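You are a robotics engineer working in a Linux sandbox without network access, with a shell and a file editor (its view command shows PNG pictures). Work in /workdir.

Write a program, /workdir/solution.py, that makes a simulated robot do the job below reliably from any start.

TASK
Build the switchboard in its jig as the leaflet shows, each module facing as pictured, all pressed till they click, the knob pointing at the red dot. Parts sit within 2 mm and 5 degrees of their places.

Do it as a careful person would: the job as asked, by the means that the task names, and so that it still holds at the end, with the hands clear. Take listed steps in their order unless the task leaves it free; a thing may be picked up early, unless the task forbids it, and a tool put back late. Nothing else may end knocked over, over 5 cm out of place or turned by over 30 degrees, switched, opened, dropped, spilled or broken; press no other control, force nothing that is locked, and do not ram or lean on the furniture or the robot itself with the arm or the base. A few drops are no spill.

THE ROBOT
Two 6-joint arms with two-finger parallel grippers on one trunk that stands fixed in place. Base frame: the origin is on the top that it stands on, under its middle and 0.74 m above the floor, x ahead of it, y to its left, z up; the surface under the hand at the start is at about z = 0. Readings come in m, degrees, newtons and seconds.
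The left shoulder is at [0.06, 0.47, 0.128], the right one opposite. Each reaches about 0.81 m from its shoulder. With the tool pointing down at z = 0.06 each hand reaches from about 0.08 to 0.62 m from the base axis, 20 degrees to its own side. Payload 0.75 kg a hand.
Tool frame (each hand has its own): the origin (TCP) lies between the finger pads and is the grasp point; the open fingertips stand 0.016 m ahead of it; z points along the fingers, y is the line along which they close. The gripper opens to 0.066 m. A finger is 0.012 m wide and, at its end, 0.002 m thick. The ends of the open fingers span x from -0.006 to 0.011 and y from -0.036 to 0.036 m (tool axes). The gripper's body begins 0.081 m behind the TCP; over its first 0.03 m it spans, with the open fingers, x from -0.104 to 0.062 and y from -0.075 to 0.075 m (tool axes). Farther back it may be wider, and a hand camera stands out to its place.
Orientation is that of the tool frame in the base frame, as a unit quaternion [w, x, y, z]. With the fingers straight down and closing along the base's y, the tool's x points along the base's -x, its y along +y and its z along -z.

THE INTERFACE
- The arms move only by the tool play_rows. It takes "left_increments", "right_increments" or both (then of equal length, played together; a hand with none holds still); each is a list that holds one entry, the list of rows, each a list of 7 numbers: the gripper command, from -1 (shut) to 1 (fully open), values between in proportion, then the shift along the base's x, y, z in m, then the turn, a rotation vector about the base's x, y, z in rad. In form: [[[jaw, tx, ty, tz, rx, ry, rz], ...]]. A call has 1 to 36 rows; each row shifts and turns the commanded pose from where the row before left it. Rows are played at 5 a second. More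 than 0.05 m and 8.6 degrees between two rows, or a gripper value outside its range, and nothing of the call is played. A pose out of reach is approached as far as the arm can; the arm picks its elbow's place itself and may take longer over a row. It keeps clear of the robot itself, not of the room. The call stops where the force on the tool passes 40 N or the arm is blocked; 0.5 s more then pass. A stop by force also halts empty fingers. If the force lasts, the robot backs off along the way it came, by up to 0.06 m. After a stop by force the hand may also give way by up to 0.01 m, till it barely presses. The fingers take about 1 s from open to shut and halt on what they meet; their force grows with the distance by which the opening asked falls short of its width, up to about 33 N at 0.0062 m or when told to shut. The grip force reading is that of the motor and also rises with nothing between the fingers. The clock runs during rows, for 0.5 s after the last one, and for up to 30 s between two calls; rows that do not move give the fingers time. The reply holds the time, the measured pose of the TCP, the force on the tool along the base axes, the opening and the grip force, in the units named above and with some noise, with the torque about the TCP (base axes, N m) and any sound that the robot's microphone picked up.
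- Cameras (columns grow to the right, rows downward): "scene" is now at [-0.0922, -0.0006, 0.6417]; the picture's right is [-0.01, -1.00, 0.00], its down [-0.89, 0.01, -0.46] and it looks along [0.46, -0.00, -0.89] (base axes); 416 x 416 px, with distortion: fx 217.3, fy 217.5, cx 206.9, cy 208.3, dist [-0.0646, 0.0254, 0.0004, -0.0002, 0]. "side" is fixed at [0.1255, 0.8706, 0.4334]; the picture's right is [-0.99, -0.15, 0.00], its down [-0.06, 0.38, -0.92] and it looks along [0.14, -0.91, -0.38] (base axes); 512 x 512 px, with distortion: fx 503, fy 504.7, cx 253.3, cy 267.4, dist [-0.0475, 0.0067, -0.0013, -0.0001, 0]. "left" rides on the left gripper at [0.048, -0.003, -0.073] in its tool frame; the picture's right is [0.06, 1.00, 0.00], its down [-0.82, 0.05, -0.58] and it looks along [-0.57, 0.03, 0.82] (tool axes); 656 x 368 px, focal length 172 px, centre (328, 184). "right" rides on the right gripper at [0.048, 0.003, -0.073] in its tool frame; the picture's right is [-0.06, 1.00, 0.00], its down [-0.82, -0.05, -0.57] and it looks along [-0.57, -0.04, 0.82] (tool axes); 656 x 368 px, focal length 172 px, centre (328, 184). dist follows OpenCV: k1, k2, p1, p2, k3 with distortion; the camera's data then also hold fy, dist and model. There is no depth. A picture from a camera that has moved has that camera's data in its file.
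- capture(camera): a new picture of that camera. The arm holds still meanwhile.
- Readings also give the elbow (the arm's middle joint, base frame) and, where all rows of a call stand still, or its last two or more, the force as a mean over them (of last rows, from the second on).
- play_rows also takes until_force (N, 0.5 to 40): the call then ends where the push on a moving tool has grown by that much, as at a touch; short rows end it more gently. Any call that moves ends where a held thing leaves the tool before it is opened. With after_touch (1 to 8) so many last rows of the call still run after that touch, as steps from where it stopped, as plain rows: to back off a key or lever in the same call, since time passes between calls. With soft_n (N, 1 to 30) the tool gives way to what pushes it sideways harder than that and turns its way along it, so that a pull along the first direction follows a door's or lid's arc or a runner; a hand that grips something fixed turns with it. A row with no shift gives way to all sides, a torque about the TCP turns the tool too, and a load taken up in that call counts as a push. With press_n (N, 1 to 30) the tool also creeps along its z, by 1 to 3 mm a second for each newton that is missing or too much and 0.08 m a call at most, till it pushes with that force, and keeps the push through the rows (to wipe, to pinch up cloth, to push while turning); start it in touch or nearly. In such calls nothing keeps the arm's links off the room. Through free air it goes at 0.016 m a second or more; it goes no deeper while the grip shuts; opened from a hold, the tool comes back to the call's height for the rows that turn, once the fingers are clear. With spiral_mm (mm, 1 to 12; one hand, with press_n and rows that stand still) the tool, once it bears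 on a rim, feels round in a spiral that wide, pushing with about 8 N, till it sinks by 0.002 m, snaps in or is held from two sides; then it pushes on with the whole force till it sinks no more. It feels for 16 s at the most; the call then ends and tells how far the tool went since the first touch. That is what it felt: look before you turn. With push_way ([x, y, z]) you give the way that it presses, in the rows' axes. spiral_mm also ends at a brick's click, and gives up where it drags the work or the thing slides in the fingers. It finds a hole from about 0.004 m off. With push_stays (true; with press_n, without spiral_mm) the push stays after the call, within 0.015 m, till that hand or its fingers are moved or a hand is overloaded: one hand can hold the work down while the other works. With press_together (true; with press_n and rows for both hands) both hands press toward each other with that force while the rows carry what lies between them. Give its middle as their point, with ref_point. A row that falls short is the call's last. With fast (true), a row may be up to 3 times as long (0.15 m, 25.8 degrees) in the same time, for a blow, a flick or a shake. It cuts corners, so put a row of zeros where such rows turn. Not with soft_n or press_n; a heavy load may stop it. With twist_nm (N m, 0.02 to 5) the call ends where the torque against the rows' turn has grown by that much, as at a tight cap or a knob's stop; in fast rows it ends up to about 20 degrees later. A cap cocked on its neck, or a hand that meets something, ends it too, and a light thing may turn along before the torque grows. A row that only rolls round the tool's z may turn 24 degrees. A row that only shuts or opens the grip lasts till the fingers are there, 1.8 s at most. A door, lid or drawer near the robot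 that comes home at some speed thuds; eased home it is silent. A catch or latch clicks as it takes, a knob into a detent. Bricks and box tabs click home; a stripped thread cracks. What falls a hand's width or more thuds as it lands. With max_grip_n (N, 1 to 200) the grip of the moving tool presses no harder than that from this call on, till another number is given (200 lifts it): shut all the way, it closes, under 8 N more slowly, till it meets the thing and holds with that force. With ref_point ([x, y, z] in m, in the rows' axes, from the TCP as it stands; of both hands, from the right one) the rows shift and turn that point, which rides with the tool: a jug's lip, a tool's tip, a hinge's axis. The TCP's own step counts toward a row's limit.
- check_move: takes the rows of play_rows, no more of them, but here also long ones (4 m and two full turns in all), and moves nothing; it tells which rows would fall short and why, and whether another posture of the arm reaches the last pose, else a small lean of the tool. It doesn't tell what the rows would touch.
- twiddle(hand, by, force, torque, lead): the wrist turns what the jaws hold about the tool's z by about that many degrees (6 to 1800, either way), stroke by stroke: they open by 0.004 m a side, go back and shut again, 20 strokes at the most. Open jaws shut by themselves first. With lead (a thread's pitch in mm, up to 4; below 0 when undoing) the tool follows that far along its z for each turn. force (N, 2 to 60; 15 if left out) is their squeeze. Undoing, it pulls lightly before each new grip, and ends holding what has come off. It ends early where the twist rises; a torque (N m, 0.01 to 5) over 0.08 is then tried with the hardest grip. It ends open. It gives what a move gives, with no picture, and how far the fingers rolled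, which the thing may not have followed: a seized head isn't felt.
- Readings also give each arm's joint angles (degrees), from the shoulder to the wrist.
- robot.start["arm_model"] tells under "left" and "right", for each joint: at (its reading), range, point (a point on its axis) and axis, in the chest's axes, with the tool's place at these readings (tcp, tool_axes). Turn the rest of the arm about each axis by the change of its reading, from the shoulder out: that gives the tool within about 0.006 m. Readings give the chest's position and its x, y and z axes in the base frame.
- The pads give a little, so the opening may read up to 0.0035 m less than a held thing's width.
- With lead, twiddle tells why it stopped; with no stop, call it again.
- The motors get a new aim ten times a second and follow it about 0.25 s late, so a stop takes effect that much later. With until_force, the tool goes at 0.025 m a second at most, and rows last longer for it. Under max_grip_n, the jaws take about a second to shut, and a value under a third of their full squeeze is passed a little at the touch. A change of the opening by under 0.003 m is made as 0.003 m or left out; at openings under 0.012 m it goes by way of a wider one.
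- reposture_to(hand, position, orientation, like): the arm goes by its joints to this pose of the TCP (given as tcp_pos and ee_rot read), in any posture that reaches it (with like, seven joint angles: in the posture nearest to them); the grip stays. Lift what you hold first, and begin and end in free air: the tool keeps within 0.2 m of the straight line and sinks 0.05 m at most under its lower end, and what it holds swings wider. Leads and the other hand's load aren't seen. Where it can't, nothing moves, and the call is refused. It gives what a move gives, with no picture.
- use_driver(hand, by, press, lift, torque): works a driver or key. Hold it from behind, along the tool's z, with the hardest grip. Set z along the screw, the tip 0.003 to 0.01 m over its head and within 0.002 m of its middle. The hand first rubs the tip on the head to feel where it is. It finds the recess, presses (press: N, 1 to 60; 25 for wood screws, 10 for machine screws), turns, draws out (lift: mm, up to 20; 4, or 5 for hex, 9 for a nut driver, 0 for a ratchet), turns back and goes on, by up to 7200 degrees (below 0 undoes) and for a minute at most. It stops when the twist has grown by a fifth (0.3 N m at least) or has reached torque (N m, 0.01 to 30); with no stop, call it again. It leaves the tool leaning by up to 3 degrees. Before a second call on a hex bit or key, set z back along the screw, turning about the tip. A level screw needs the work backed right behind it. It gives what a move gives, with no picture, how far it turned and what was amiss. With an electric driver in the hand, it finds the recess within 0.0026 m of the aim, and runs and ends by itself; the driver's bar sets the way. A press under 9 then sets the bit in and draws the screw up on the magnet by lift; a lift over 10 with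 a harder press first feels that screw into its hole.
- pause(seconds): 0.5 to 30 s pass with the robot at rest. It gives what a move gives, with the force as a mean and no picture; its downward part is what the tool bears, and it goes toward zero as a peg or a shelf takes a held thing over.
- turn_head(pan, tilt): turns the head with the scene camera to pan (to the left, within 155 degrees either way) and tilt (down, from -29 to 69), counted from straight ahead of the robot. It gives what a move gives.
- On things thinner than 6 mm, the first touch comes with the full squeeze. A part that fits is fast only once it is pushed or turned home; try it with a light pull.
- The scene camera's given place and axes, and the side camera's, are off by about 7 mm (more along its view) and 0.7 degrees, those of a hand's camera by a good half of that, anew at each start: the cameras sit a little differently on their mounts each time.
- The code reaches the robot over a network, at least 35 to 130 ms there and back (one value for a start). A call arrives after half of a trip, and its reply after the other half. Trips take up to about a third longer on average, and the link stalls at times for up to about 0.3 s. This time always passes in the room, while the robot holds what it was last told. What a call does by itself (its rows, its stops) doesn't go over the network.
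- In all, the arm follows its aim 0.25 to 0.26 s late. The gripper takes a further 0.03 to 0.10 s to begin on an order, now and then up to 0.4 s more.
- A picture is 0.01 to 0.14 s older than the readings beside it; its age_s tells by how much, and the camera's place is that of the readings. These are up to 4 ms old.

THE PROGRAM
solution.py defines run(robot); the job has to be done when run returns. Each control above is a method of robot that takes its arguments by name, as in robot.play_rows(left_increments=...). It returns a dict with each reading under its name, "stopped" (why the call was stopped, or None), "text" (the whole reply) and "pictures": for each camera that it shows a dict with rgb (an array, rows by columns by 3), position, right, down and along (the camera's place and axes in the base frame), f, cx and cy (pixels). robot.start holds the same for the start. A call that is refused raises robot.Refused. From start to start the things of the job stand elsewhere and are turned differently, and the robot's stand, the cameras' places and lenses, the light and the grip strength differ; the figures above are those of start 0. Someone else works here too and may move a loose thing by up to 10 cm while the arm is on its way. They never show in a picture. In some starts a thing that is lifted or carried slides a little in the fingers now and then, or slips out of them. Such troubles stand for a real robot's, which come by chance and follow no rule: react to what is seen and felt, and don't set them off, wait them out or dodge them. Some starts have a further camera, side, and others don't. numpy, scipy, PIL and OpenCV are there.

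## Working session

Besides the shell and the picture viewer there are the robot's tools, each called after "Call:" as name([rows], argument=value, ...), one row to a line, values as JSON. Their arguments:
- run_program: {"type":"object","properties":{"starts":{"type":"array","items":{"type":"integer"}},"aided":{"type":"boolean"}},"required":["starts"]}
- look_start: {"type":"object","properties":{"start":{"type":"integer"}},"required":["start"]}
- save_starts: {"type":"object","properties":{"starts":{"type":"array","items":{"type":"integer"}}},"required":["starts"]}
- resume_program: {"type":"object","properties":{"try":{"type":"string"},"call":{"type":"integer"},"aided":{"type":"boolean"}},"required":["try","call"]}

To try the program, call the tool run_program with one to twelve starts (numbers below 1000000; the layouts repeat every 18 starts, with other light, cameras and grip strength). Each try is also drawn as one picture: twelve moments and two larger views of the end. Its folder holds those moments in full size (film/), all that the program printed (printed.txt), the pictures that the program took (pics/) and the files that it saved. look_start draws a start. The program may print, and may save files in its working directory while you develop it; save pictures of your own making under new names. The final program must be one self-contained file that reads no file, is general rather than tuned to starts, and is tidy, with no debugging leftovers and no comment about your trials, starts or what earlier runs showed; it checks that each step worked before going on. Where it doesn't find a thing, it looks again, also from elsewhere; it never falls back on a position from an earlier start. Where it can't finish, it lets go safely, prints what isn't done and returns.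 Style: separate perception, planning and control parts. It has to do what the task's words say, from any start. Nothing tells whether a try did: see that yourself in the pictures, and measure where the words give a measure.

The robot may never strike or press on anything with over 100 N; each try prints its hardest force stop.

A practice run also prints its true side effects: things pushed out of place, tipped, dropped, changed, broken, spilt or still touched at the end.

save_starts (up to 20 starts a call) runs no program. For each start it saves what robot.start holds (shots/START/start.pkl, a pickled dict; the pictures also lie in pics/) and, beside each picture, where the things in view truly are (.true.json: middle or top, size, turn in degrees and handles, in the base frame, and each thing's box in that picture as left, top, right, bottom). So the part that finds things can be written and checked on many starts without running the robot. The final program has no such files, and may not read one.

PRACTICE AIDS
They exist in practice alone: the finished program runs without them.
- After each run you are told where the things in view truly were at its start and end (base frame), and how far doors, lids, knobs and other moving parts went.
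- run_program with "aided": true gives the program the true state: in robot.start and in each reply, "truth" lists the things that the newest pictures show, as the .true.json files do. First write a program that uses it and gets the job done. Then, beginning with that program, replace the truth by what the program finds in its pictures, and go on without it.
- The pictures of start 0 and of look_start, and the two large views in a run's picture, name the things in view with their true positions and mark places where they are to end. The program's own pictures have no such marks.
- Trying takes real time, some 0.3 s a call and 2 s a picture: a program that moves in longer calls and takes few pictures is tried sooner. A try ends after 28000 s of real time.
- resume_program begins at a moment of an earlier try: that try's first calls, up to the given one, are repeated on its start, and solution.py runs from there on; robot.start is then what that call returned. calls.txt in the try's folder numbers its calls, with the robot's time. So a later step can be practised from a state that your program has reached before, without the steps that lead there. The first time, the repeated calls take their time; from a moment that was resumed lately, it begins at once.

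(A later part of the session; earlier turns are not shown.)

View /workdir/runs/036_start133/film.png

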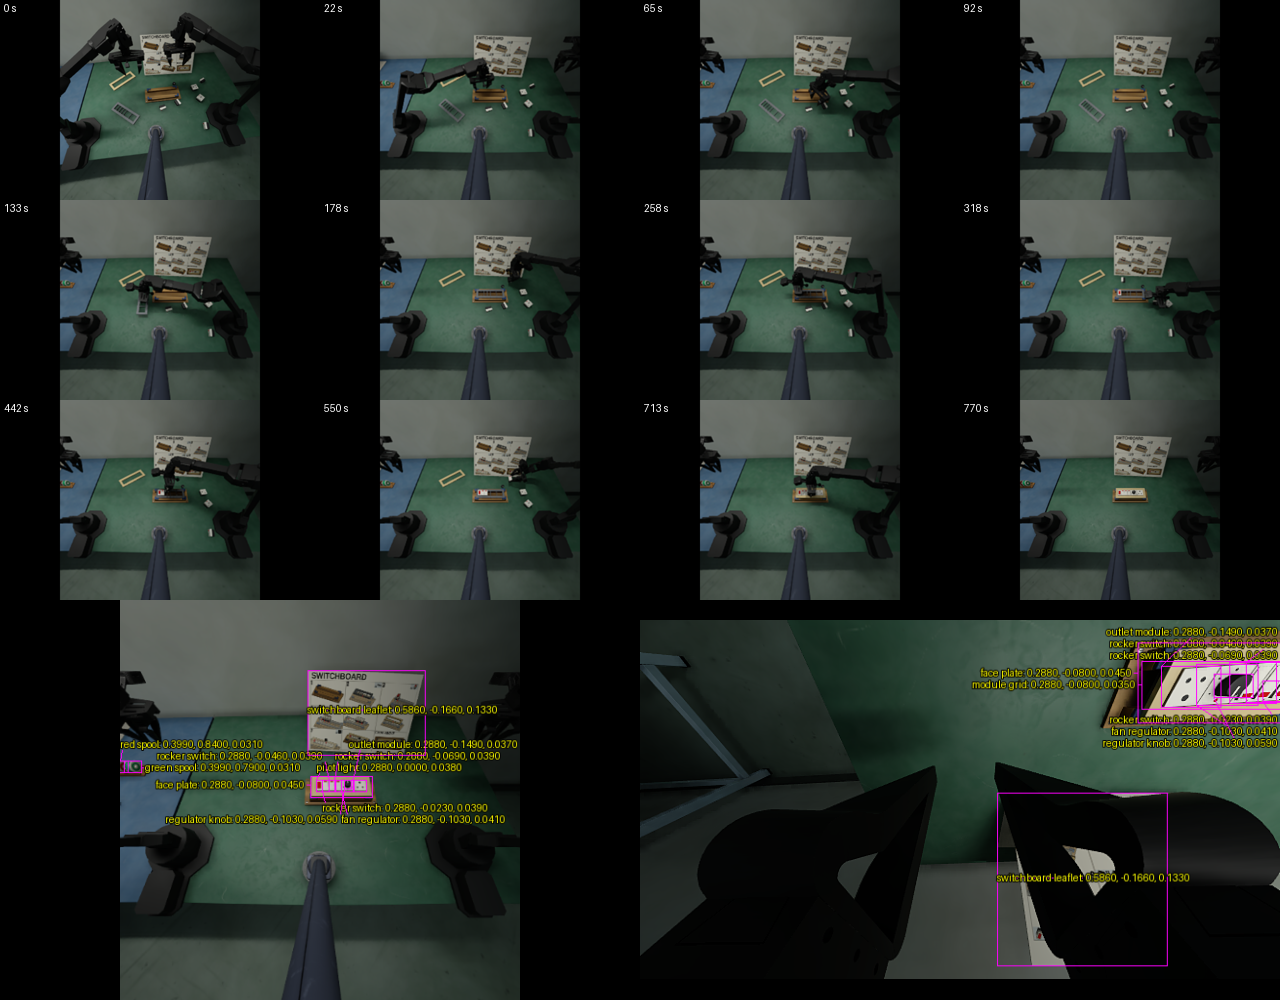

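Call:
run_program(starts=[124,125,126,127,128,129,130,131,132,134,135,136])

```text
start 124: the program ran to its end; ended at 694 s after 423 calls; force stops 0; side effects: none; picture: runs/037_start124/film.png
truly, at the start (base frame, m): module grid middle [0.101, 0.167, 0.005], turned -76.0 degrees; pilot light middle [0.114, -0.153, 0.011], turned 12.0 degrees; rocker switch middle [0.142, -0.078, 0.011], turned 17.0 degrees; rocker switch middle [0.056, -0.304, 0.017], turned 104.0 degrees; rocker switch middle [0.214, -0.16, 0.011], turned -133.0 degrees; fan regulator middle [0.255, -0.292, 0.019], turned 90.0 degrees; outlet module middle [0.369, -0.166, 0.015], turned -122.0 degrees; regulator knob middle [0.371, -0.024, 0.007], turned -163.0 degrees; face plate middle [0.265, 0.311, 0.005], turned -96.0 degrees; switchboard leaflet middle [0.522, 0.152, 0.133], turned -86.0 degrees
truly, at the end (base frame, m): module grid middle [0.238, 0.02, 0.035], turned -90.0 degrees; pilot light middle [0.238, 0.1, 0.038], turned -90.0 degrees; rocker switch middle [0.238, 0.031, 0.039], turned -90.0 degrees; rocker switch middle [0.238, 0.054, 0.039], turned -89.0 degrees; rocker switch middle [0.238, 0.077, 0.039], turned -90.0 degrees; fan regulator middle [0.238, -0.003, 0.041], turned -90.0 degrees; outlet module middle [0.238, -0.049, 0.037], turned -90.0 degrees; regulator knob middle [0.238, -0.003, 0.059], turned -90.0 degrees; face plate middle [0.238, 0.02, 0.045], turned -90.0 degrees; switchboard leaflet middle [0.522, 0.152, 0.133], turned -86.0 degrees

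start 125: the program ran to its end; ended at 617 s after 393 calls; force stops 0; side effects: none; picture: runs/037_start125/film.png
truly, at the start (base frame, m): module grid middle [0.146, 0.301, 0.005], turned -8.0 degrees; pilot light middle [0.239, -0.223, 0.011], turned 4.0 degrees; rocker switch middle [0.227, -0.037, 0.011], turned 150.0 degrees; rocker switch middle [0.212, -0.375, 0.011], turned -88.0 degrees; rocker switch middle [0.259, -0.137, 0.011], turned 177.0 degrees; fan regulator middle [0.408, -0.363, 0.019], turned 123.0 degrees; outlet module middle [0.392, -0.247, 0.015], turned -84.0 degrees; regulator knob middle [0.33, -0.135, 0.007], turned -175.0 degrees; face plate middle [0.401, 0.403, 0.005], turned -90.0 degrees; switchboard leaflet middle [0.582, -0.069, 0.133], turned -98.0 degrees
truly, at the end (base frame, m): module grid middle [0.338, 0.07, 0.035], turned -90.0 degrees; pilot light middle [0.338, 0.151, 0.038], turned -90.0 degrees; rocker switch middle [0.338, 0.128, 0.039], turned -90.0 degrees; rocker switch middle [0.338, 0.082, 0.039], turned -90.0 degrees; rocker switch middle [0.338, 0.105, 0.039], turned -89.0 degrees; fan regulator middle [0.338, 0.047, 0.041], turned -90.0 degrees; outlet module middle [0.338, 0.001, 0.037], turned -90.0 degrees; regulator knob middle [0.338, 0.047, 0.059], turned -90.0 degrees; face plate middle [0.338, 0.07, 0.045], turned 90.0 degrees
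Mishap: the right arm fell short

start 126: the program ran to its end; ended at 629 s after 403 calls; force stops 0; side effects: none; picture: runs/037_start126/film.png
truly, at the start (base frame, m): module grid middle [0.228, 0.242, 0.005], turned 94.0 degrees; pilot light middle [0.222, -0.102, 0.011], turned -67.0 degrees; rocker switch middle [0.31, -0.195, 0.011], turned -166.0 degrees; rocker switch middle [0.371, -0.369, 0.011], turned -105.0 degrees; rocker switch middle [0.471, -0.176, 0.011], turned -147.0 degrees; fan regulator middle [0.13, -0.191, 0.019], turned 57.0 degrees; outlet module middle [0.192, -0.292, 0.015], turned 153.0 degrees; regulator knob middle [0.404, -0.284, 0.007], turned -153.0 degrees; face plate middle [0.48, 0.301, 0.005], turned -120.0 degrees; switchboard leaflet middle [0.633, -0.078, 0.133], turned -95.0 degrees
truly, at the end (base frame, m): module grid middle [0.338, -0.03, 0.035], turned -90.0 degrees; pilot light middle [0.338, 0.05, 0.038], turned -90.0 degrees; rocker switch middle [0.338, 0.004, 0.039], turned -90.0 degrees; rocker switch middle [0.338, -0.019, 0.039], turned -90.0 degrees; rocker switch middle [0.338, 0.027, 0.039], turned -90.0 degrees; fan regulator middle [0.338, -0.053, 0.041], turned -90.0 degrees; outlet module middle [0.338, -0.099, 0.037], turned -90.0 degrees; regulator knob middle [0.338, -0.053, 0.059], turned -90.0 degrees; face plate middle [0.338, -0.03, 0.045], turned -90.0 degrees

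start 127: the program ran to its end; ended at 570 s after 367 calls; force stops 0; side effects: none; picture: runs/037_start127/film.png
truly, at the start (base frame, m): module grid middle [0.196, 0.241, 0.005], turned 167.0 degrees; pilot light middle [0.445, -0.026, 0.011], turned -74.0 degrees; rocker switch middle [0.175, -0.074, 0.011], turned -167.0 degrees; rocker switch middle [0.185, -0.318, 0.011], turned -54.0 degrees; rocker switch middle [0.344, -0.168, 0.011], turned -36.0 degrees; fan regulator middle [0.272, -0.401, 0.019], turned 167.0 degrees; outlet module middle [0.329, -0.26, 0.015], turned -13.0 degrees; regulator knob middle [0.413, -0.182, 0.007], turned 56.0 degrees; face plate middle [0.437, 0.156, 0.005], turned 84.0 degrees; switchboard leaflet middle [0.62, 0.029, 0.133], turned -86.0 degrees
truly, at the end (base frame, m): module grid middle [0.288, 0.02, 0.035], turned -90.0 degrees; pilot light middle [0.288, 0.1, 0.038], turned -90.0 degrees; rocker switch middle [0.288, 0.077, 0.039], turned -90.0 degrees; rocker switch middle [0.288, 0.031, 0.039], turned -90.0 degrees; rocker switch middle [0.288, 0.054, 0.039], turned -90.0 degrees; fan regulator middle [0.288, -0.003, 0.041], turned -91.0 degrees; outlet module middle [0.287, -0.049, 0.037], turned -90.0 degrees; regulator knob middle [0.288, -0.003, 0.059], turned -90.0 degrees; face plate middle [0.288, 0.02, 0.045], turned 90.0 degrees

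start 128: the program ran to its end; ended at 652 s after 420 calls; force stops 0; side effects: none; picture: runs/037_start128/film.png
truly, at the start (base frame, m): module grid middle [0.069, 0.174, 0.005], turned 154.0 degrees; pilot light middle [0.268, -0.388, 0.011], turned -140.0 degrees; rocker switch middle [0.083, -0.11, 0.011], turned 6.0 degrees; rocker switch middle [0.191, -0.29, 0.011], turned -50.0 degrees; rocker switch middle [0.294, -0.226, 0.011], turned 91.0 degrees; fan regulator middle [0.363, -0.273, 0.019], turned -118.0 degrees; outlet module middle [0.212, -0.143, 0.015], turned -109.0 degrees; regulator knob middle [0.357, 0.072, 0.007], turned 76.0 degrees; face plate middle [0.416, 0.39, 0.005], turned -73.0 degrees; switchboard leaflet middle [0.524, 0.012, 0.133], turned -89.0 degrees
truly, at the end (base frame, m): module grid middle [0.238, 0.07, 0.035], turned -90.0 degrees; pilot light middle [0.238, 0.15, 0.038], turned -90.0 degrees; rocker switch middle [0.238, 0.127, 0.039], turned -90.0 degrees; rocker switch middle [0.238, 0.081, 0.039], turned -90.0 degrees; rocker switch middle [0.238, 0.104, 0.039], turned -90.0 degrees; fan regulator middle [0.238, 0.047, 0.041], turned -90.0 degrees; outlet module middle [0.238, 0.001, 0.037], turned -90.0 degrees; regulator knob middle [0.238, 0.047, 0.059], turned -90.0 degrees; face plate middle [0.238, 0.07, 0.045], turned -90.0 degrees

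start 129: the program ran to its end; ended at 690 s after 446 calls; force stops 0; side effects: none; picture: runs/037_start129/film.png
truly, at the start (base frame, m): module grid middle [0.2, 0.296, 0.005], turned -65.0 degrees; pilot light middle [0.122, -0.296, 0.011], turned 2.0 degrees; rocker switch middle [0.366, -0.257, 0.011], turned -89.0 degrees; rocker switch middle [0.217, -0.415, 0.011], turned 94.0 degrees; rocker switch middle [0.211, -0.216, 0.011], turned -56.0 degrees; fan regulator middle [0.392, -0.529, 0.019], turned -63.0 degrees; outlet module middle [0.44, -0.306, 0.015], turned -18.0 degrees; regulator knob middle [0.43, -0.187, 0.007], turned 59.0 degrees; face plate middle [0.55, 0.262, 0.005], turned 4.0 degrees; switchboard leaflet middle [0.623, -0.145, 0.133], turned -95.0 degrees
truly, at the end (base frame, m): module grid middle [0.338, -0.08, 0.035], turned -90.0 degrees; pilot light middle [0.338, 0.0, 0.038], turned 90.0 degrees; rocker switch middle [0.338, -0.046, 0.039], turned -91.0 degrees; rocker switch middle [0.338, -0.069, 0.039], turned -90.0 degrees; rocker switch middle [0.338, -0.023, 0.039], turned -90.0 degrees; fan regulator middle [0.338, -0.103, 0.041], turned -90.0 degrees; outlet module middle [0.338, -0.149, 0.037], turned -90.0 degrees; regulator knob middle [0.338, -0.103, 0.059], turned -91.0 degrees; face plate middle [0.338, -0.08, 0.045], turned -90.0 degrees; green spool middle [0.449, 0.79, 0.031], turned -180.0 degrees
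Mishap: the outlet is not where it was

start 130: the program ran to its end; ended at 608 s after 384 calls; force stops 0; side effects: none; picture: runs/037_start130/film.png
truly, at the start (base frame, m): module grid middle [0.145, 0.244, 0.005], turned -19.0 degrees; pilot light middle [0.137, -0.208, 0.011], turned -85.0 degrees; rocker switch middle [0.29, -0.17, 0.011], turned -114.0 degrees; rocker switch middle [0.343, -0.444, 0.011], turned 135.0 degrees; rocker switch middle [0.425, -0.031, 0.011], turned 82.0 degrees; fan regulator middle [0.206, 0.012, 0.019], turned 76.0 degrees; outlet module middle [0.366, -0.272, 0.015], turned 111.0 degrees; regulator knob middle [0.45, -0.155, 0.007], turned -162.0 degrees; face plate middle [0.414, 0.338, 0.005], turned 59.0 degrees; switchboard leaflet middle [0.653, 0.086, 0.133], turned -85.0 degrees
truly, at the end (base frame, m): module grid middle [0.337, 0.02, 0.035], turned -90.0 degrees; pilot light middle [0.337, 0.101, 0.038], turned -90.0 degrees; rocker switch middle [0.337, 0.078, 0.039], turned -90.0 degrees; rocker switch middle [0.337, 0.032, 0.039], turned -90.0 degrees; rocker switch middle [0.337, 0.055, 0.039], turned -90.0 degrees; fan regulator middle [0.338, -0.003, 0.041], turned -90.0 degrees; outlet module middle [0.338, -0.049, 0.037], turned -90.0 degrees; regulator knob middle [0.338, -0.003, 0.059], turned -92.0 degrees; face plate middle [0.337, 0.02, 0.045], turned 90.0 degrees

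start 131: the program ran to its end; ended at 656 s after 404 calls; force stops 0; side effects: none; picture: runs/037_start131/film.png
truly, at the start (base frame, m): module grid middle [0.097, 0.235, 0.005], turned -168.0 degrees; pilot light middle [0.21, 0.078, 0.011], turned -172.0 degrees; rocker switch middle [0.168, -0.053, 0.011], turned -122.0 degrees; rocker switch middle [0.237, -0.376, 0.011], turned 10.0 degrees; rocker switch middle [0.233, -0.103, 0.011], turned -166.0 degrees; fan regulator middle [0.351, -0.291, 0.019], turned -108.0 degrees; outlet module middle [0.388, -0.127, 0.015], turned -83.0 degrees; regulator knob middle [0.316, -0.09, 0.007], turned -91.0 degrees; face plate middle [0.401, 0.225, 0.005], turned 98.0 degrees; switchboard leaflet middle [0.604, -0.003, 0.133], turned -98.0 degrees
truly, at the end (base frame, m): module grid middle [0.288, 0.071, 0.035], turned -90.0 degrees; pilot light middle [0.288, 0.151, 0.038], turned -90.0 degrees; rocker switch middle [0.288, 0.128, 0.039], turned -90.0 degrees; rocker switch middle [0.288, 0.082, 0.039], turned -90.0 degrees; rocker switch middle [0.288, 0.105, 0.039], turned -90.0 degrees; fan regulator middle [0.288, 0.048, 0.041], turned -90.0 degrees; outlet module middle [0.288, 0.002, 0.037], turned -90.0 degrees; regulator knob middle [0.288, 0.048, 0.059], turned -90.0 degrees; face plate middle [0.288, 0.071, 0.045], turned -90.0 degrees

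start 132: the program ran to its end; ended at 580 s after 369 calls; force stops 0; side effects: none; picture: runs/037_start132/film.png
truly, at the start (base frame, m): module grid middle [0.232, 0.401, 0.005], turned -132.0 degrees; pilot light middle [0.03, -0.123, 0.011], turned -174.0 degrees; rocker switch middle [0.129, -0.082, 0.011], turned 111.0 degrees; rocker switch middle [0.187, -0.176, 0.011], turned -10.0 degrees; rocker switch middle [0.289, -0.16, 0.011], turned 21.0 degrees; fan regulator middle [0.404, -0.062, 0.019], turned -171.0 degrees; outlet module middle [0.342, -0.275, 0.015], turned -165.0 degrees; regulator knob middle [0.39, -0.172, 0.007], turned 109.0 degrees; face plate middle [0.46, 0.342, 0.005], turned -6.0 degrees; switchboard leaflet middle [0.584, -0.004, 0.133], turned -99.0 degrees
truly, at the end (base frame, m): module grid middle [0.288, 0.02, 0.035], turned -90.0 degrees; pilot light middle [0.288, 0.101, 0.038], turned -90.0 degrees; rocker switch middle [0.288, 0.055, 0.039], turned -89.0 degrees; rocker switch middle [0.288, 0.032, 0.039], turned -90.0 degrees; rocker switch middle [0.288, 0.078, 0.039], turned -89.0 degrees; fan regulator middle [0.288, -0.003, 0.041], turned -90.0 degrees; outlet module middle [0.288, -0.049, 0.037], turned -90.0 degrees; regulator knob middle [0.288, -0.003, 0.059], turned -92.0 degrees; face plate middle [0.288, 0.02, 0.045], turned -90.0 degrees

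start 134: the program ran to its end; ended at 672 s after 414 calls; force stops 0; side effects: board plate is still touched; picture: runs/037_start134/film.png
truly, at the start (base frame, m): module grid middle [0.094, 0.157, 0.005], turned 89.0 degrees; pilot light middle [0.127, -0.075, 0.011], turned -176.0 degrees; rocker switch middle [0.049, -0.137, 0.011], turned -25.0 degrees; rocker switch middle [0.269, -0.365, 0.011], turned 90.0 degrees; rocker switch middle [0.336, -0.21, 0.011], turned -113.0 degrees; fan regulator middle [0.422, -0.355, 0.019], turned 161.0 degrees; outlet module middle [0.183, -0.37, 0.015], turned 7.0 degrees; regulator knob middle [0.417, -0.279, 0.007], turned -131.0 degrees; face plate middle [0.371, 0.298, 0.005], turned 135.0 degrees; switchboard leaflet middle [0.558, -0.087, 0.133], turned -88.0 degrees
truly, at the end (base frame, m): module grid middle [0.238, -0.08, 0.035], turned -90.0 degrees; pilot light middle [0.238, 0.0, 0.038], turned 90.0 degrees; rocker switch middle [0.238, -0.069, 0.039], turned -90.0 degrees; rocker switch middle [0.238, -0.046, 0.039], turned -90.0 degrees; rocker switch middle [0.238, -0.023, 0.039], turned -90.0 degrees; fan regulator middle [0.149, -0.024, 0.022], turned -93.0 degrees; outlet module middle [0.238, -0.149, 0.037], turned -90.0 degrees; regulator knob middle [0.417, -0.279, 0.007], turned -131.0 degrees; face plate middle [0.311, -0.429, 0.249], turned -180.0 degrees; green spool middle [0.349, 0.79, 0.031], turned -180.0 degrees; red spool middle [0.349, 0.84, 0.031], turned -180.0 degrees
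Mishap: the right arm was stopped
Mishap: the board is not seen clearly
Mishap: the board is not seen clearly
Mishap: the board is not seen clearly
Mishap: the board is not seen clearly
Mishap: the board is not seen clearly
Mishap: the board is not seen clearly
Mishap: the board is not seen clearly
Not done: plate, knob (too many mishaps)

start 135: the program ran to its end; ended at 664 s after 413 calls; force stops 0; side effects: none; picture: runs/037_start135/film.png
truly, at the start (base frame, m): module grid middle [0.164, 0.186, 0.005], turned 77.0 degrees; pilot light middle [0.48, -0.114, 0.011], turned -93.0 degrees; rocker switch middle [0.224, -0.164, 0.011], turned 78.0 degrees; rocker switch middle [0.163, -0.299, 0.011], turned 64.0 degrees; rocker switch middle [0.34, -0.184, 0.011], turned 94.0 degrees; fan regulator middle [0.354, -0.287, 0.019], turned -69.0 degrees; outlet module middle [0.453, -0.288, 0.015], turned -87.0 degrees; regulator knob middle [0.407, -0.17, 0.007], turned 67.0 degrees; face plate middle [0.38, 0.411, 0.005], turned -107.0 degrees; switchboard leaflet middle [0.646, 0.035, 0.133], turned -93.0 degrees
truly, at the end (base frame, m): module grid middle [0.337, 0.02, 0.035], turned -90.0 degrees; pilot light middle [0.337, 0.101, 0.038], turned -90.0 degrees; rocker switch middle [0.337, 0.055, 0.039], turned -90.0 degrees; rocker switch middle [0.337, 0.032, 0.039], turned -90.0 degrees; rocker switch middle [0.337, 0.078, 0.039], turned -90.0 degrees; fan regulator middle [0.338, -0.003, 0.041], turned -90.0 degrees; outlet module middle [0.338, -0.049, 0.037], turned -90.0 degrees; regulator knob middle [0.338, -0.003, 0.059], turned -89.0 degrees; face plate middle [0.337, 0.02, 0.045], turned 90.0 degrees

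start 136: the program ran to its end; ended at 664 s after 439 calls; force stops 0; side effects: none; picture: runs/037_start136/film.png
truly, at the start (base frame, m): module grid middle [0.15, 0.081, 0.005], turned 79.0 degrees; pilot light middle [0.279, -0.337, 0.011], turned 148.0 degrees; rocker switch middle [0.221, -0.202, 0.011], turned 132.0 degrees; rocker switch middle [0.129, -0.341, 0.011], turned 54.0 degrees; rocker switch middle [0.322, -0.171, 0.011], turned 98.0 degrees; fan regulator middle [0.479, -0.334, 0.019], turned -92.0 degrees; outlet module middle [0.404, -0.238, 0.015], turned -117.0 degrees; regulator knob middle [0.486, -0.257, 0.007], turned 142.0 degrees; face plate middle [0.473, 0.422, 0.005], turned -50.0 degrees; switchboard leaflet middle [0.636, -0.046, 0.133], turned -94.0 degrees
truly, at the end (base frame, m): module grid middle [0.338, 0.02, 0.035], turned -90.0 degrees; pilot light middle [0.338, 0.101, 0.038], turned -90.0 degrees; rocker switch middle [0.338, 0.055, 0.039], turned -90.0 degrees; rocker switch middle [0.338, 0.032, 0.039], turned -90.0 degrees; rocker switch middle [0.338, 0.078, 0.039], turned -90.0 degrees; fan regulator middle [0.338, -0.003, 0.041], turned -90.0 degrees; outlet module middle [0.338, -0.049, 0.037], turned -90.0 degrees; regulator knob middle [0.338, -0.003, 0.059], turned -90.0 degrees; face plate middle [0.338, 0.02, 0.045], turned 90.0 degrees
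Mishap: the grid is not where it was
```

```bash
cd /workdir && grep -n -E "regulator|MISHAP" runs/037_start134/dbg.txt | cut -c1-220 | head -50; n=$(grep -n "SEAT right regulator" runs/037_start134/dbg.txt | head -1 | cut -d: -f1); sed -n "$n,+90p" runs/037_start134/dbg.txt | cut -c1-200
```

```text
27:#41 80s    recognise [ 0.423 -0.359] -> regulator 1.38 (0.426,-0.364,-0.001) upright y160
192:#275 465s PICK right regulator (0.426,-0.364,-0.001) upright y160 lean 0 w45 
193:#277 470s    refit regulator -> regulator 1.00 [ 1.  -0.3  0.  -0.3 -2.  -0. ]
194:#279 471s    refit regulator -> regulator 0.99 [-0.6  0.1  0.2 -0.1 -0.9 -0.1]
196:#283 477s    held regulator -> 0.99 slip [-0.3 -0.1  0.   0.1 -0.1  0.1]
197:#283 477s SEAT right regulator
198:#285 482s    held regulator -> 0.87 slip [ 0.1  0.1  6.6 -0.3 -1.4 -0.1]
202:#288 484s    held regulator -> 0.90 slip [-0.  -0.1  0.   0.4  0.4  0.2]
207:#292 492s    held regulator -> 0.98 slip [ 0.1  0.   0.  -0.   0.4  0.1]
212:#299 500s SECURED regulator
248:#350 590s !!! MISHAP <run_path>.Mishap: the right arm was stopped ['_persist', '_fit', '_move', 'seat', 'travel', '_drive', 'follow_joints', '_send']
271:#374 621s !!! MISHAP <run_path>.Mishap: the board is not seen clearly ['_persist', '_fit', '_move', 'seat', 'sight_laid', '_fit_board']
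273:#377 625s !!! MISHAP <run_path>.Mishap: the board is not seen clearly ['_persist', '_fit', '_move', 'secure', '_press', 'sight', '_fit_board']
275:#381 630s !!! MISHAP <run_path>.Mishap: the board is not seen clearly ['_persist', '_fit', '_move', 'secure', '_press', 'sight', '_fit_board']
277:#385 634s !!! MISHAP <run_path>.Mishap: the board is not seen clearly ['_persist', '_fit', '_move', 'secure', '_press', 'sight', '_fit_board']
291:#404 656s !!! MISHAP <run_path>.Mishap: the board is not seen clearly ['_persist', '_fit', '_move', 'secure', '_press', 'sight', '_fit_board']
293:#408 662s !!! MISHAP <run_path>.Mishap: the board is not seen clearly ['_persist', '_fit', '_move', 'secure', '_press', 'sight', '_fit_board']
295:#412 666s !!! MISHAP <run_path>.Mishap: the board is not seen clearly ['_persist', '_fit', '_move', 'secure', '_press', 'sight', '_fit_board']
#283 477s SEAT right regulator
#285 482s    held regulator -> 0.87 slip [ 0.1  0.1  6.6 -0.3 -1.4 -0.1]
#285 482s    sight board [ 0.1 -0.5 -0.3  0.1  0.5 -0.1] part in board [21.8 -2.7 80.3  0.1  1.2 -0.1]
#286 483s       step 2 to z 73.7 err [-0.6  0.  -0.7  0.5 -0.3] [ 4.   5.9 -0.3]
#287 484s       step 3 to z 62.7 err [-0.7  0.6  0.8 -0.4  0.3] [-0.6  0.1  1.7]
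#288 484s    held regulator -> 0.90 slip [-0.  -0.1  0.   0.4  0.4  0.2]
#288 484s    sight board [-0.3  0.7 -0.1  0.2 -0.3 -0. ] part in board [24.2 -1.8 63.7 -7.2  5.7 -0. ]
#289 486s       step 4 to z 55.7 err [ 1.3  0.1 -1.5 -0.  -0.1] [1.6 1.8 1.2]
#290 487s       step 2 to z 50.2 err [-0.2  0.7  2.8  0.2  0.1] [0.5 1.2 0.8]
#291 492s       step 20 to z 28.0 err [ 0.6 -0.3 -0.8 -0.1  0.2] [-1.7 -3.2  0.2]
#292 492s    held regulator -> 0.98 slip [ 0.1  0.   0.  -0.   0.4  0.1]
#292 492s    sight board [ 0.  -0.7  0.3 -0.3 -0.4  0.1] part in board [23.2 -0.2 26.7 -0.5  0.1 -0.3]
#297 497s   pushed [0.2 0.5 0.1 0.2 0.  0. ] [-1.9 -1.3 15.2] clicks 5 pops 0
#297 497s   let go (0.244,-0.111,0.022) upright y-90 [-1.9 -1.3 15.2]
#298 498s   jaw 54 -> 53.9
#299 500s SECURED regulator
#299 500s PICK right outlet (0.187,-0.378,-0.001) upright y6 lean 0 w45 
#301 504s    refit outlet -> outlet 0.98 [ 0.6  0.3  0.6  0.1  0.1 -0.1]
#303 506s    refit outlet -> outlet 0.99 [-0.1 -0.4 -0.2  0.1 -0.5  0.1]
#305 510s   jaw 0 -> 43.8
#307 511s    held outlet -> 0.94 slip [ 0.1  0.   0.   0.1 -0.7 -0.1]
#307 511s SEAT right outlet
#309 515s    held outlet -> 0.99 slip [-0.2 -0.1  0.1  0.3  0.5  0. ]
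#309 515s    sight board [-0.4 -1.  -0.4  0.1 -0.3  0.1] part in board [66.6  1.5 85.1 -0.5  0.1 -0.3]
#310 516s       step 2 to z 73.7 err [-1.  -0.7  1.2  0.2 -0.2] [ 3.1  5.1 -0.4]
#311 518s       step 4 to z 62.7 err [ 0.9 -0.1 -1.4 -0.6  0.2] [ 0.5 -0.3  1.7]
#312 518s    held outlet -> 0.99 slip [-0.   0.   0.1  0.   0.1 -0.1]
#312 518s    sight board [-0.3  0.3 -0.2 -0.  -0.1  0.2] part in board [71.5 -3.1 61.4 -7.6  6.4 -0.1]
#313 520s       step 3 to z 55.7 err [ 0.4  0.5  0.9 -0.   0.2] [-0.6 -0.3  1.9]
#314 521s       step 3 to z 50.2 err [ 0.3 -0.5 -1.1  0.3 -0.1] [1.4 0.9 1.7]
#315 526s       step 20 to z 28.0 err [-0.8  0.9  0.2 -0.   0.1] [-0.1 -0.8  0.9]
#316 526s    held outlet -> 0.99 slip [-0.1  0.   3.3 -0.2 -2.   0.2]
#316 526s    sight board [ 0.7  0.4  0.3  0.   0.6 -0.1] part in board [69.5  0.2 24.7  0.7 -2.  -0.1]
#318 528s   pushed [-0.1 -0.2  0.   0.1  0.2 -0.2] [-0.4 -0.6 15.6] clicks 6 pops 0
#318 528s   let go (0.244,-0.158,0.022) upright y-90 [-0.4 -0.6 15.6]
#319 529s   jaw 54 -> 53.8
#320 530s SECURED outlet
#320 530s PICK left plate (0.377,0.288,0.000) upright y135 lean 0 w16 
#323 539s    refit plate -> plate 0.99 [-0.2  0.7 -1.6 -0.2 -0.2 -0. ]
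#325 541s    refit plate -> plate 1.00 [-0.3  0.4  0.6  0.  -0.4  0. ]
#327 545s   jaw 0 -> 15.7
#329 546s    held plate -> 1.00 slip [-0.1  0.2  0.   0.2  0.2 -0.3]
#329 546s PUT left plate (0.380,-0.060,-0.001) upright y-90
#338 566s   let go (0.380,-0.061,-0.000) upright y-90 [-2.7  3.4  5.8]
#339 568s   jaw 36 -> 35.7
#340 570s PICK right plate (0.380,-0.061,-0.000) upright y-90 lean 0 w20 
#343 581s    refit plate -> plate 0.99 [ 0.6 -0.1 -0.6  0.2 -0.1 -0.1]
#345 582s    refit plate -> plate 0.99 [-0.2 -0.8  0.4  0.1 -0.6  0.1]
#347 586s   jaw 0 -> 18.9
#349 588s    held plate -> 0.99 slip [-0.2 -0.1 -0.   0.4  0.1  0.4]
#349 588s SEAT right plate
#350 590s !!! MISHAP <run_path>.Mishap: the right arm was stopped ['_persist', '_fit', '_move', 'seat', 'travel', '_drive', 'follow_joints', '_send']
#352 592s examine plate [ 0.311 -0.067] 2.0
#352 592s    recognise [ 0.311 -0.067] -> plate 1.30 (0.385,-0.072,-0.002) upright y92
#352 592s PICK right plate (0.385,-0.072,-0.002) upright y92 lean 1 w20 
#354 595s    refit plate -> plate 0.99 [-1.  -1.2  1.   0.2 -0.2 -0.1]
#356 597s    refit plate -> plate 0.98 [ 0.3 -0.3  1.4  0.2 -0.3  0.1]
#358 601s   jaw 0 -> 18.7
#360 602s    held plate -> 0.96 slip [ 0.3 -0.1  0.   1.   0.5 -0. ]
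#360 602s SEAT right plate
#362 605s    held plate -> 0.99 slip [-0.1 -0.   0.   0.1  0.  -0. ]
#362 605s    sight board [0.  0.9 0.1 0.2 0.2 0.1] part in board [  0.8   1.3  88.3   0.5  -0.6 179.9]
#363 607s       step 2 to z 83.0 err [-0.1  0.2 -0.9 -0.1 -0.3] [ 3.5  5.3 -0.1]
#364 608s       step 3 to z 73.0 err [ 0.2 -0.8  2.2  0.2  0.1] [-0.1  0.5  1.3]
#365 608s    held plate -> 0.91 slip [ 0.1  0.1  0.   0.2 -0.1  0.1]
#365 608s    sight board [-0.1 -0.4 -0.2 -0.2  0.3 -0. ] part in board [  2.4  -4.1  75.2   4.  -14.5 179. ]
#366 610s       step 4 to z 67.0 err [ 0.6 -1.3 -1.9 -0.2 -0.2] [-1.7 -1.9  0.1]
#367 611s       step 2 to z 62.0 err [-0.8  0.2  1.  -0.   0.3] [0.7 0.4 2.2]
#368 616s       step 23 to z 46.0 err [0.1 0.6 3.  0.1 0. ] [2.1 2.5 7.1]
#369 616s    held plate -> 0.89 slip [ 0.2  0.   0.  -0.   0.1 -0. ]
#369 616s    sight board [-0.1  0.1 -0.1  0.3 -0.   0.1] part in board [   0.2    0.7   49.1    0.6    0.1 -180. ]
#369 616s   let go (0.245,-0.088,0.049) upright y90 [2.1 2.5 7.1]
#370 618s   jaw 23 -> 22.6
#372 620s   jaw 33 -> 32.2
#374 621s !!! MISHAP <run_path>.Mishap: the board is not seen clearly ['_persist', '_fit', '_move', 'seat', 'sight_laid', '_fit_board']
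#374 621s  PRESS pilot owed 2
#377 625s !!! MISHAP <run_path>.Mishap: the board is not seen clearly ['_persist', '_fit', '_move', 'secure', '_press', 'sight', '_fit_board']
#378 626s  PRESS pilot owed 2
#381 630s !!! MISHAP <run_path>.Mishap: the board is not seen clearly ['_persist', '_fit', '_move', 'secure', '_press', 'sight', '_fit_board']
#382 631s  PRESS pilot owed 2
#385 634s !!! MISHAP <run_path>.Mishap: the board is not seen clearly ['_persist', '_fit', '_move', 'secure', '_press', 'sight', '_fit_board']
#386 636s  PRESS pilot owed 2
#389 639s    sight board [-0.2 -0.1  0.2 -0.2  0.2  0. ]
#392 643s       bear 3.0 [ 0.1  0.3  3.5  0.1 -0.   0.1] tilt [0.  0.2] [-2.9 -5.8 10.1] [-0.12 -0.07 -0.03] 6
#393 644s       bear 6.0 [ 0.1  0.4  3.5  0.1 -0.1  0.1] tilt [0.1 0.1] [-1.  -4.6 12.6] [ 0.07 -0.13 -0.04] 6
#394 645s       bear 9.0 [ 0.2  0.5  3.4  0.1 -0.1  0.1] tilt [0.1 0.1] [-0.4  0.1 21.9] [-0.3  -0.02  0.  ] 6
#395 646s       bear 12.0 [ 0.2  0.6  3.4  0.1  0.2 -0. ] tilt [0.  0.3] [ 0.2  1.4 23.6] [-0.3  -0.02  0.04] 6
#396 647s       bear 15.0 [ 0.2  0.6  3.4  0.2  0.1 -0. ] tilt [-0.1  0.3] [-1.4 -2.8 20.8] [ 0.08 -0.08 -0.05] 6
#397 648s       bear 18.0 [ 0.2  0.6  3.4  0.2  0.1 -0. ] tilt [-0.1  0.3] [ 1.   2.9 27.6] [-0.11  0.09  0.01] 6
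#398 649s       bear 21.0 [-0.   0.8  2.6  0.1 -0.2 -0.1] tilt [0. 0.] [ 0.4  0.1 28. ] [ 0.02  0.01 -0.02] 6
#399 650s       bear 24.0 [-0.   0.8  2.5  0.2 -0.1 -0.1] tilt [-0.1  0.1] [-0.8 -1.3 28.8] [ 0.05 -0.15 -0.01] 6
```

```bash
cd /workdir && cat src/g2_bench.py src/h_arm.py
```

```text
# ======================================================================================
# Planning: what is known of the bench
# ======================================================================================

class Speck:
    """A place where a thing of one of some kinds may lie."""

    def __init__(self, place, kinds, score):
        self.middle, self.kinds, self.score = place * (1, 1, 0), kinds, score

    @property
    def hull(self):
        return disc(self.middle[:2] / MM, 70, (0, 38), "white", 8)


class Bench:
    """The fixtures, the jig with what is fitted in it, the loose parts, and the specks not yet looked at."""

    POST = [disc((0, 0), 116, (0, 55), "dark", 8), beam((0, 0, 0.03), (-0.25, 0, 0.55), 70)]
    ARM_BASE = [disc((0, 0), width, (0, height), "dark", 8).placed(flat_pose(0, 0, 0, np.pi / 8))
                for width, height in ((210, 10), (145, 85), (115, 165))] + [box((-220, 0), span(150), (0, 65), "dark")]

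    def __init__(self, arms):
        self.arms, self.leaflet = arms, []
        self.jig, self.board_shape, self.board_prisms = None, SHAPES["jig"], []
        self.places = np.zeros((0, 3))
        self.loose, self.fitted, self.specks = [], [], []

    @property
    def fixtures(self):
        """The leaflet, and the robot's own post and bases where the arms have found them to be."""
        offset = np.mean([arm.model.shoulder - arm.chain.shoulder for arm in self.arms], axis=0) * (1, 1, 0)
        return (self.leaflet + [prism.placed(pose(offset)) for prism in self.POST]
                + [prism.placed(pose(arm.model.shoulder * (1, 1, 0))) for arm in self.arms for prism in self.ARM_BASE])

    def set_jig(self, jig, leaflet):
        """Takes the jig with its y axis towards the leaflet, which is the way the board is read."""
        away = carry(inverse(jig.frame), leaflet[:3, 3])[1] < 0
        self.jig = Part("jig", jig.frame @ flat_pose(0, 0, 0, np.pi * away))
        width = span(LEAFLET_SIZE[0] + 20)
        self.leaflet = [Prism(rectangle(width, (-5, 200)), rectangle(width, (140, 170)), (0, 275), "white", frame=leaflet)]
        self.board_prisms = [box(span(JIG_SIZE[0]), span(JIG_SIZE[1]), (0, JIG_SIZE[2]), "wood", frame=self.jig.frame),
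                             box(span(232), span(96), (0, STOP_TOP), "wood", frame=self.jig.frame)]

    def add_loose(self, part, marks_read):
        """Takes in a small part; with its marks unread, it is taken for a lookalike that is missing."""
        missing = self.missing()
        if not marks_read and part.kind not in missing:
            part.kind = next((kind for kind, _ in lookalikes(part.kind) if kind in missing), part.kind)
        self.loose.append(part)
        self.specks = [speck for speck in self.specks if length((speck.middle - part.middle)[:2]) > 0.03]

    def add_fitted(self, part, seat):
        self.loose.remove(part)
        self.fitted.append(Part(part.kind, seat))
        self.board_prisms.append(self.fitted[-1].hull)
        to_jig = inverse(self.jig.frame)
        self.board_shape = Shape([prism.placed(to_jig @ each.frame)
                                  for each in [self.jig] + self.fitted for prism in each.shape.prisms], 3.0)
        x, y, z = np.abs(self.board_shape.points.T) / MM
        in_dark_channel = (x < 106) & (y < 24) & (z < GRID_TOP - 1)
        self.board_shape.keep_edges(~in_dark_channel)

    def forget(self, part):
        """Gives up a part's pose, keeping its place as the first to look at."""
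        if part in self.loose:
            self.loose.remove(part)
            self.specks.append(Speck(part.middle, MODULE_KINDS if part.kind in MODULE_KINDS else (part.kind,), 2.0))

    def missing(self):
        """The kinds of which not all parts are accounted for."""
        known = [part.kind for part in self.loose + self.fitted]
        wanted = [step[0] for step in STEPS]
        return {kind for kind in wanted if known.count(kind) < wanted.count(kind)}

    def clicks_owed(self):
        """How many latches, of the fitted parts and of the next one, are not heard to hold. The grid has none."""
        return len(self.fitted) - sum(arm.clicks - arm.pops for arm in self.arms)

    def on_board(self, part):
        return self.jig.hull.distance(part.middle * (1, 1, 0) + 0.01 * Z) < 0

    def solids(self, without=None):
        """Shapes and poses of the known things, as a camera would see them."""
        return [part.solid for part in [self.jig] + self.fitted + self.loose if part is not without]

    def cover(self):
        """Prisms round everything known."""
        return (self.fixtures + self.board_prisms + [part.hull for part in self.loose]
                + [prism for arm in self.arms if arm.parked for prism in arm.prisms()])

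    def room(self, arm, without=None, at_board=False):
        missing = self.missing()
        parts = [part for part in self.loose if part is not without]
        board = self.board_prisms + [part.hull for part in parts if self.on_board(part)]
        things = ([part for part in parts if not self.on_board(part)]
                  + [speck for speck in self.specks if speck.score > 0.3 and missing & set(speck.kinds)])
        prisms = (self.fixtures + [thing.hull for thing in things]
                  + [prism for other in self.arms if other is not arm and other.parked for prism in other.prisms()])
        return Room(arm, prisms, board) if at_board else Room(arm, prisms + board)
# ======================================================================================
# Control: moving an arm whose joints are soft and have friction
# ======================================================================================

MOST_ROWS, LONGEST_ROW, WIDEST_ROW = 36, 48 * MM, 8.4 * DEG


class Mishap(Exception):
    """Something went otherwise than planned; the step can be tried again."""


class Shortfall(Mishap):
    """An arm came only near to the pose that it was sent to."""


class Unfinished(Exception):
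    """The job cannot go on."""


class Arm:
    """Aims each motor beyond its goal by the joint's sag and play, and corrects by the readings."""

    SAG = np.array([0, -1.75, -0.62, -0.35, -0.25, 0]) * DEG
    PLAY = np.array([0.13, 0.62, 0.30, 0.15, 0.17, 0.15]) * DEG
    PLAY_UNDER_LOAD = np.array([0, 0.68, 0, 0, 0, 0]) * DEG
    GIVE_PER_TORQUE = np.array([0.25, 0.25, 0.2, 0.5, 0.45, 2.5]) * DEG

    def __init__(self, robot, side):
        self.robot, self.side = robot, side
        self.chain = Chain(robot.start, side)
        self.model = ArmModel(self.chain)
        self.jaw, self.parked = FULL_OPENING, False
        self.clicks, self.pops = 0, 0
        self.part, self.grasp, self.barred = None, None, []
        self._read(robot.start)
        drawn = robot.start["arm_model"][side]
        axes = Rotation.from_matrix(np.transpose(drawn["tool_axes"])).as_matrix()
        self.stated_mount = inverse(pose(robot.start[side + "_tcp_pos"], axes)) @ View(robot.start["pictures"][side]).frame
        self.mount = self.stated_mount
        self._settle(np.zeros(6))

    @property
    def tool(self):
        """The true pose of the tool."""
        return self.model.tool(self.joints)

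    @property
    def has_hold(self):
        """Whether the fingers are still kept apart by the part that they took."""
        return self.part is not None and self.opening > self.grasp.width - 7 * MM

    def prisms(self):
        """The arm as it stands, for the other arm to avoid."""
        upper, fore, _ = self.chain.links(self.joints)
        elbow = self.chain.shoulder + upper
        return [beam(self.chain.shoulder, elbow, 75), beam(elbow, elbow + fore, 75),
                box((-104, 66), span(160), (-240, FINGER_TIP), "finger", frame=self.tool)]

    def _read(self, reply):
        w, x, y, z = reply[self.side + "_ee_rot"]
        self.joints = self.chain.solve(pose(reply[self.side + "_tcp_pos"], Rotation.from_quat([x, y, z, w]).as_matrix()))
        self.opening, self.clock = reply[self.side + "_grip_width"], reply["clock"]
        self.force = np.array(reply.get(self.side + "_mean force", reply[self.side + "_force"]))
        self.torque = np.array(reply[self.side + "_wrist_torque"])

    def _play(self, joints):
        return self.PLAY + self.PLAY_UNDER_LOAD * np.abs(self.chain.loads(joints))

    def _lead(self, joints, slack):
        """How far the motors must aim beyond the joints, with the slack (-1 to 1) taken up."""
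        return self.SAG * self.chain.loads(joints) + slack * self._play(joints)

    def _settle(self, slack):
        """Takes the motors' aim to be the one that holds the arm where it is read to stand."""
        self.slack, self.aim = slack, self.joints + self._lead(self.joints, slack)

    def _feel_slack(self):
        self.slack = np.clip((self.aim - self.joints - self._lead(self.joints, 0)) / self._play(self.joints), -1, 1)

    def _send(self, aims, rest):
        """Plays the rows that take the motors through these aims, then so many rows of rest."""
        frames = [self.chain.forward(self.aim)]
        for frame in self.chain.forward(np.reshape(aims, (-1, 6))):
            frames.extend(straight_path(frames[-1], frame, LONGEST_ROW, WIDEST_ROW))
        frames = np.array(frames + frames[-1:] * rest)
        jaw = 2 * self.jaw / FULL_OPENING - 1
        rows = [[jaw, *step] for step in difference(frames[1:], frames[:-1]).tolist()]
        for first in range(0, len(rows), MOST_ROWS):
            try:
                reply = self.robot.play_rows(**{self.side + "_increments": [rows[first:first + MOST_ROWS]]})
            except self.robot.Refused as refusal:
                raise Mishap(f"the {self.side} arm's move was refused") from refusal
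            self._read(reply)
            heard = str(reply.get("heard"))
            self.clicks += max(heard.count("snap"), heard.count("click"))
            self.pops += heard.count("pop")
            if reply["stopped"] or (len(aims) and "out of reach" in reply["text"]):
                self._settle(np.zeros(6))
                if reply["stopped"]:
                    raise Mishap(f"the {self.side} arm was stopped")
                raise Shortfall(f"the {self.side} arm fell short")
        self.aim = self.chain.solve(frames[-1])

    def follow_joints(self, path, rest=0, free=True):
        """Takes the joints along a path, a row for each entry. A goal in free air that is not reached is barred."""
        aims, previous, slack = [], self.joints, self.slack
        for joints in path:
            step = joints - previous
            slack = slack + np.minimum(np.abs(step) / (0.4 * self.PLAY), 1) * (np.sign(step) - slack)
            aims.append(joints + self._lead(joints, slack))
            previous = joints
        try:
            self._send(aims, rest)
        except Mishap:
            if free and (self.part is None or self.has_hold):
                self.barred.append(path[-1])
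            raise
        if free:
            self._settle(slack)
        else:
            self._feel_slack()

    def follow(self, path, rest=0, free=True):
        """Takes the tool through some poses, slowly enough that no joint is set swinging."""
        corners, rows = np.vstack([self.joints, self.model.joints(np.array(path))]), []
        for start, end in zip(corners, corners[1:]):
            rows.extend(np.linspace(start, end, int(np.abs(end - start).max() / (6.1 * DEG)) + 2)[1:])
        self.follow_joints(rows, rest, free)

    def go(self, target, stride, rest=0, free=True):
        self.follow(straight_path(self.tool, target, stride), rest=rest, free=free)

    def nudge(self, target):
        """Takes the fingertips a short way by shoulder and wrist, since the other joints' play leads them astray."""
        moving, matched = [1, 3, 4, 5], [0, 1, 2, 5]
        wanted = difference(target @ PINCH, self.tool @ PINCH)[matched]
        joints = self.joints.copy()
        joints[moving] += np.linalg.solve(self.chain.tip_slopes(joints)[moving][:, matched].T, wanted)
        self.follow_joints([joints], free=False)

    def bear(self, target, forces):
        """Aims beyond a pose, joint by joint, so that the fingertips bear down with these forces in turn."""
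        joints = self.model.joints(target)
        levers = -self.chain.tip_slopes(joints)[:, 2]
        self.follow_joints(joints + np.outer(forces, levers * self.GIVE_PER_TORQUE), free=False)

    def set_jaw(self, opening):
        """Opens or shuts the fingers, again if a stop halts them."""
        self.jaw = float(np.clip(opening, 0, FULL_OPENING))
        for _ in range(3):
            with suppress(Mishap):
                self._send([], rest=1)
                return self._feel_slack()
        raise Mishap(f"the {self.side} fingers are blocked")

    def capture(self):
        return self.robot.capture(camera=self.side)["pictures"][self.side]

    def view(self, picture):
        view = View(picture, self.tool @ self.mount)
        hide_fingers(view, self.tool, self.opening)
        return view

    def look(self):
        return self.view(self.capture())
```

```bash
cd /workdir && sed -n 345,380p runs/037_start134/calls.txt | cut -c1-300; cat tmp/lg.sh; cat tmp/ov.py; cat tmp/sn.py; cat tmp/rec.py
```

```text
345 582.6 s capture
346 584.8 s play_rows
347 586.0 s play_rows
348 587.6 s play_rows
349 587.7 s capture
350 590.4 s play_rows
351 592.0 s play_rows
352 592.1 s capture
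353 595.3 s play_rows
354 595.4 s capture
355 597.1 s play_rows
356 597.3 s capture
357 599.4 s play_rows
358 600.6 s play_rows
359 602.2 s play_rows
360 602.3 s capture
361 605.2 s play_rows
362 605.3 s capture
363 606.7 s play_rows
364 608.1 s play_rows
365 608.2 s capture
366 609.9 s play_rows
367 610.9 s play_rows
368 616.3 s play_rows
369 616.4 s capture
370 617.9 s play_rows
371 618.7 s play_rows
372 619.7 s play_rows
373 621.1 s play_rows
374 621.3 s capture
375 623.4 s play_rows
376 625.0 s play_rows
377 625.1 s capture
378 626.5 s play_rows
379 628.0 s play_rows
380 629.6 s play_rows
#!/bin/bash
# lg.sh RUN from to [pattern to drop]
awk -v a=$2 -v b=$3 '/^#/{n=substr($1,2)+0} n>=a && n<=b' /workdir/runs/$1/dbg.txt | grep -v "${4:-XXXX}" | sed "s/<run_path>.Mishap: //; s/'_persist', '_fit', '_move', //" | cut -c1-${5:-170}
# ov.py run first last [cols] : overlays of the fits noted for pictures in a range of calls
import sys; sys.path.insert(0,'/workdir/tmp')
from dv import *
run=sys.argv[1]; sel=sys.argv[2]; cols=int(sys.argv[3]) if len(sys.argv)>3 else 3; half=int(sys.argv[4]) if len(sys.argv)>4 else 110
want=set()
for w in sel.split(','):
    a,_,b=w.partition('-'); want|=set(range(int(a),int(b or a)+1))
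n=-1; shots={}
for e in load(run):
    if e[0]!='note':
        n+=1
        if e[0]=='capture' and n in want: shots[n]=[e,None,[],'']
    elif e[2][0]=='fit' and n in shots: shots[n][1]=e[2][1]; shots[n][2]+=e[2][3]; shots[n][3]+=e[2][2]+' '
ims=[]
for n,(e,fr,things,tag) in shots.items():
    pic=list(unpack(e[2])['pictures'].values())[0]; v=View(pic,fr); sc=1500/cols/(2*half*1.3)
    im=np.ascontiguousarray(draw(v,[(SHAPES[k],f) for k,f in things],sc))
    c=v.project(carry(things[0][1],SHAPES[things[0][0]].centre)) if things else np.array(v.hidden.shape[::-1])/2
    H,W=v.hidden.shape; hw=min(int(half*1.3),W//2); hh=min(half,H//2); c=np.clip(c,(hw,hh),(W-hw,H-hh))
    im=im[int((c[1]-hh)*sc):int((c[1]+hh)*sc),int((c[0]-hw)*sc):int((c[0]+hw)*sc)].copy()
    cv2.putText(im,f'{n} {tag} {[k for k,_ in things]}',(4,16),0,.55,(0,255,255),1); ims.append(im)
sheet(ims,cols)
# from sn import *: the current sources with dev helpers; load_snap(run, call)
import sys,glob,os
os.chdir('/workdir'); DBG='/dev/null'
for _f in sorted(glob.glob('/workdir/src/*.py'))+['/workdir/tmp/rec.py','/workdir/tmp/dev.py']: exec(compile(open(_f).read(),_f,'exec'),globals())
np.set_printoptions(suppress=True,linewidth=200,precision=3)
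VERB=[0]
def dbg(*a):
    if VERB[0]: print(*a)
def _shot(*a): pass
def log_of(run): return [e for e in pickle.load(open(f'/workdir/runs/{run}/log.pkl','rb')) if e[0]!='note']
def snaps_of(run): return list(pickle.load(open(f'/workdir/runs/{run}/snap.pkl','rb')))
fr=_fr
import pickle, time
MAX_CALLS, MAX_WALL = 900, 3000
class Recorder:
    def __init__(s, robot, replay=None, upto=0):
        s.robot = robot; s.Refused = robot.Refused; s.t0 = time.time(); s.old = []; s.fresh = 0
        if replay:
            L = [e for e in pickle.load(open(f'/workdir/runs/{replay}/log.pkl', 'rb')) if e[0] != 'note']
            s.start = s.unpack(L[0][2]); s.old = L[1:upto + 1]
        else: s.start = robot.start
        s.log = [('start', {}, s.pack(s.start), 0)]
    def pack(s, r):
        r = dict(r)
        if r.get('pictures'):
            r['pictures'] = {k: {**p, 'rgb': cv2.imencode('.png', np.asarray(p['rgb']))[1].tobytes()} for k, p in r['pictures'].items()}
        return r
    def unpack(s, r):
        r = dict(r)
        if r.get('pictures'): r['pictures'] = {k: {**p, 'rgb': cv2.imdecode(np.frombuffer(p['rgb'], np.uint8), 1)} for k, p in r['pictures'].items()}
        return r
    def note(s, *a): s.log.append(('note', {}, a, time.time() - s.t0))
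    def __getattr__(s, name):
        def call(**kw):
            if s.old:
                e = s.old.pop(0); assert e[0] == name, ('replay differs', len(s.log), e[0], name); s.log.append(e)
                if isinstance(e[2], str): raise s.Refused(e[2])
                return s.unpack(e[2])
            s.fresh += 1
            if s.fresh > MAX_CALLS or time.time() - s.t0 > MAX_WALL: raise SystemExit('dev limit')
            try:
                r = getattr(s.robot, name)(**kw)
            except s.Refused as e:
                s.log.append((name, kw, str(e), time.time() - s.t0)); raise
            s.log.append((name, kw, s.pack(r), time.time() - s.t0)); return r
        return call
    def save(s): pickle.dump(s.log, open('log.pkl', 'wb'))
```

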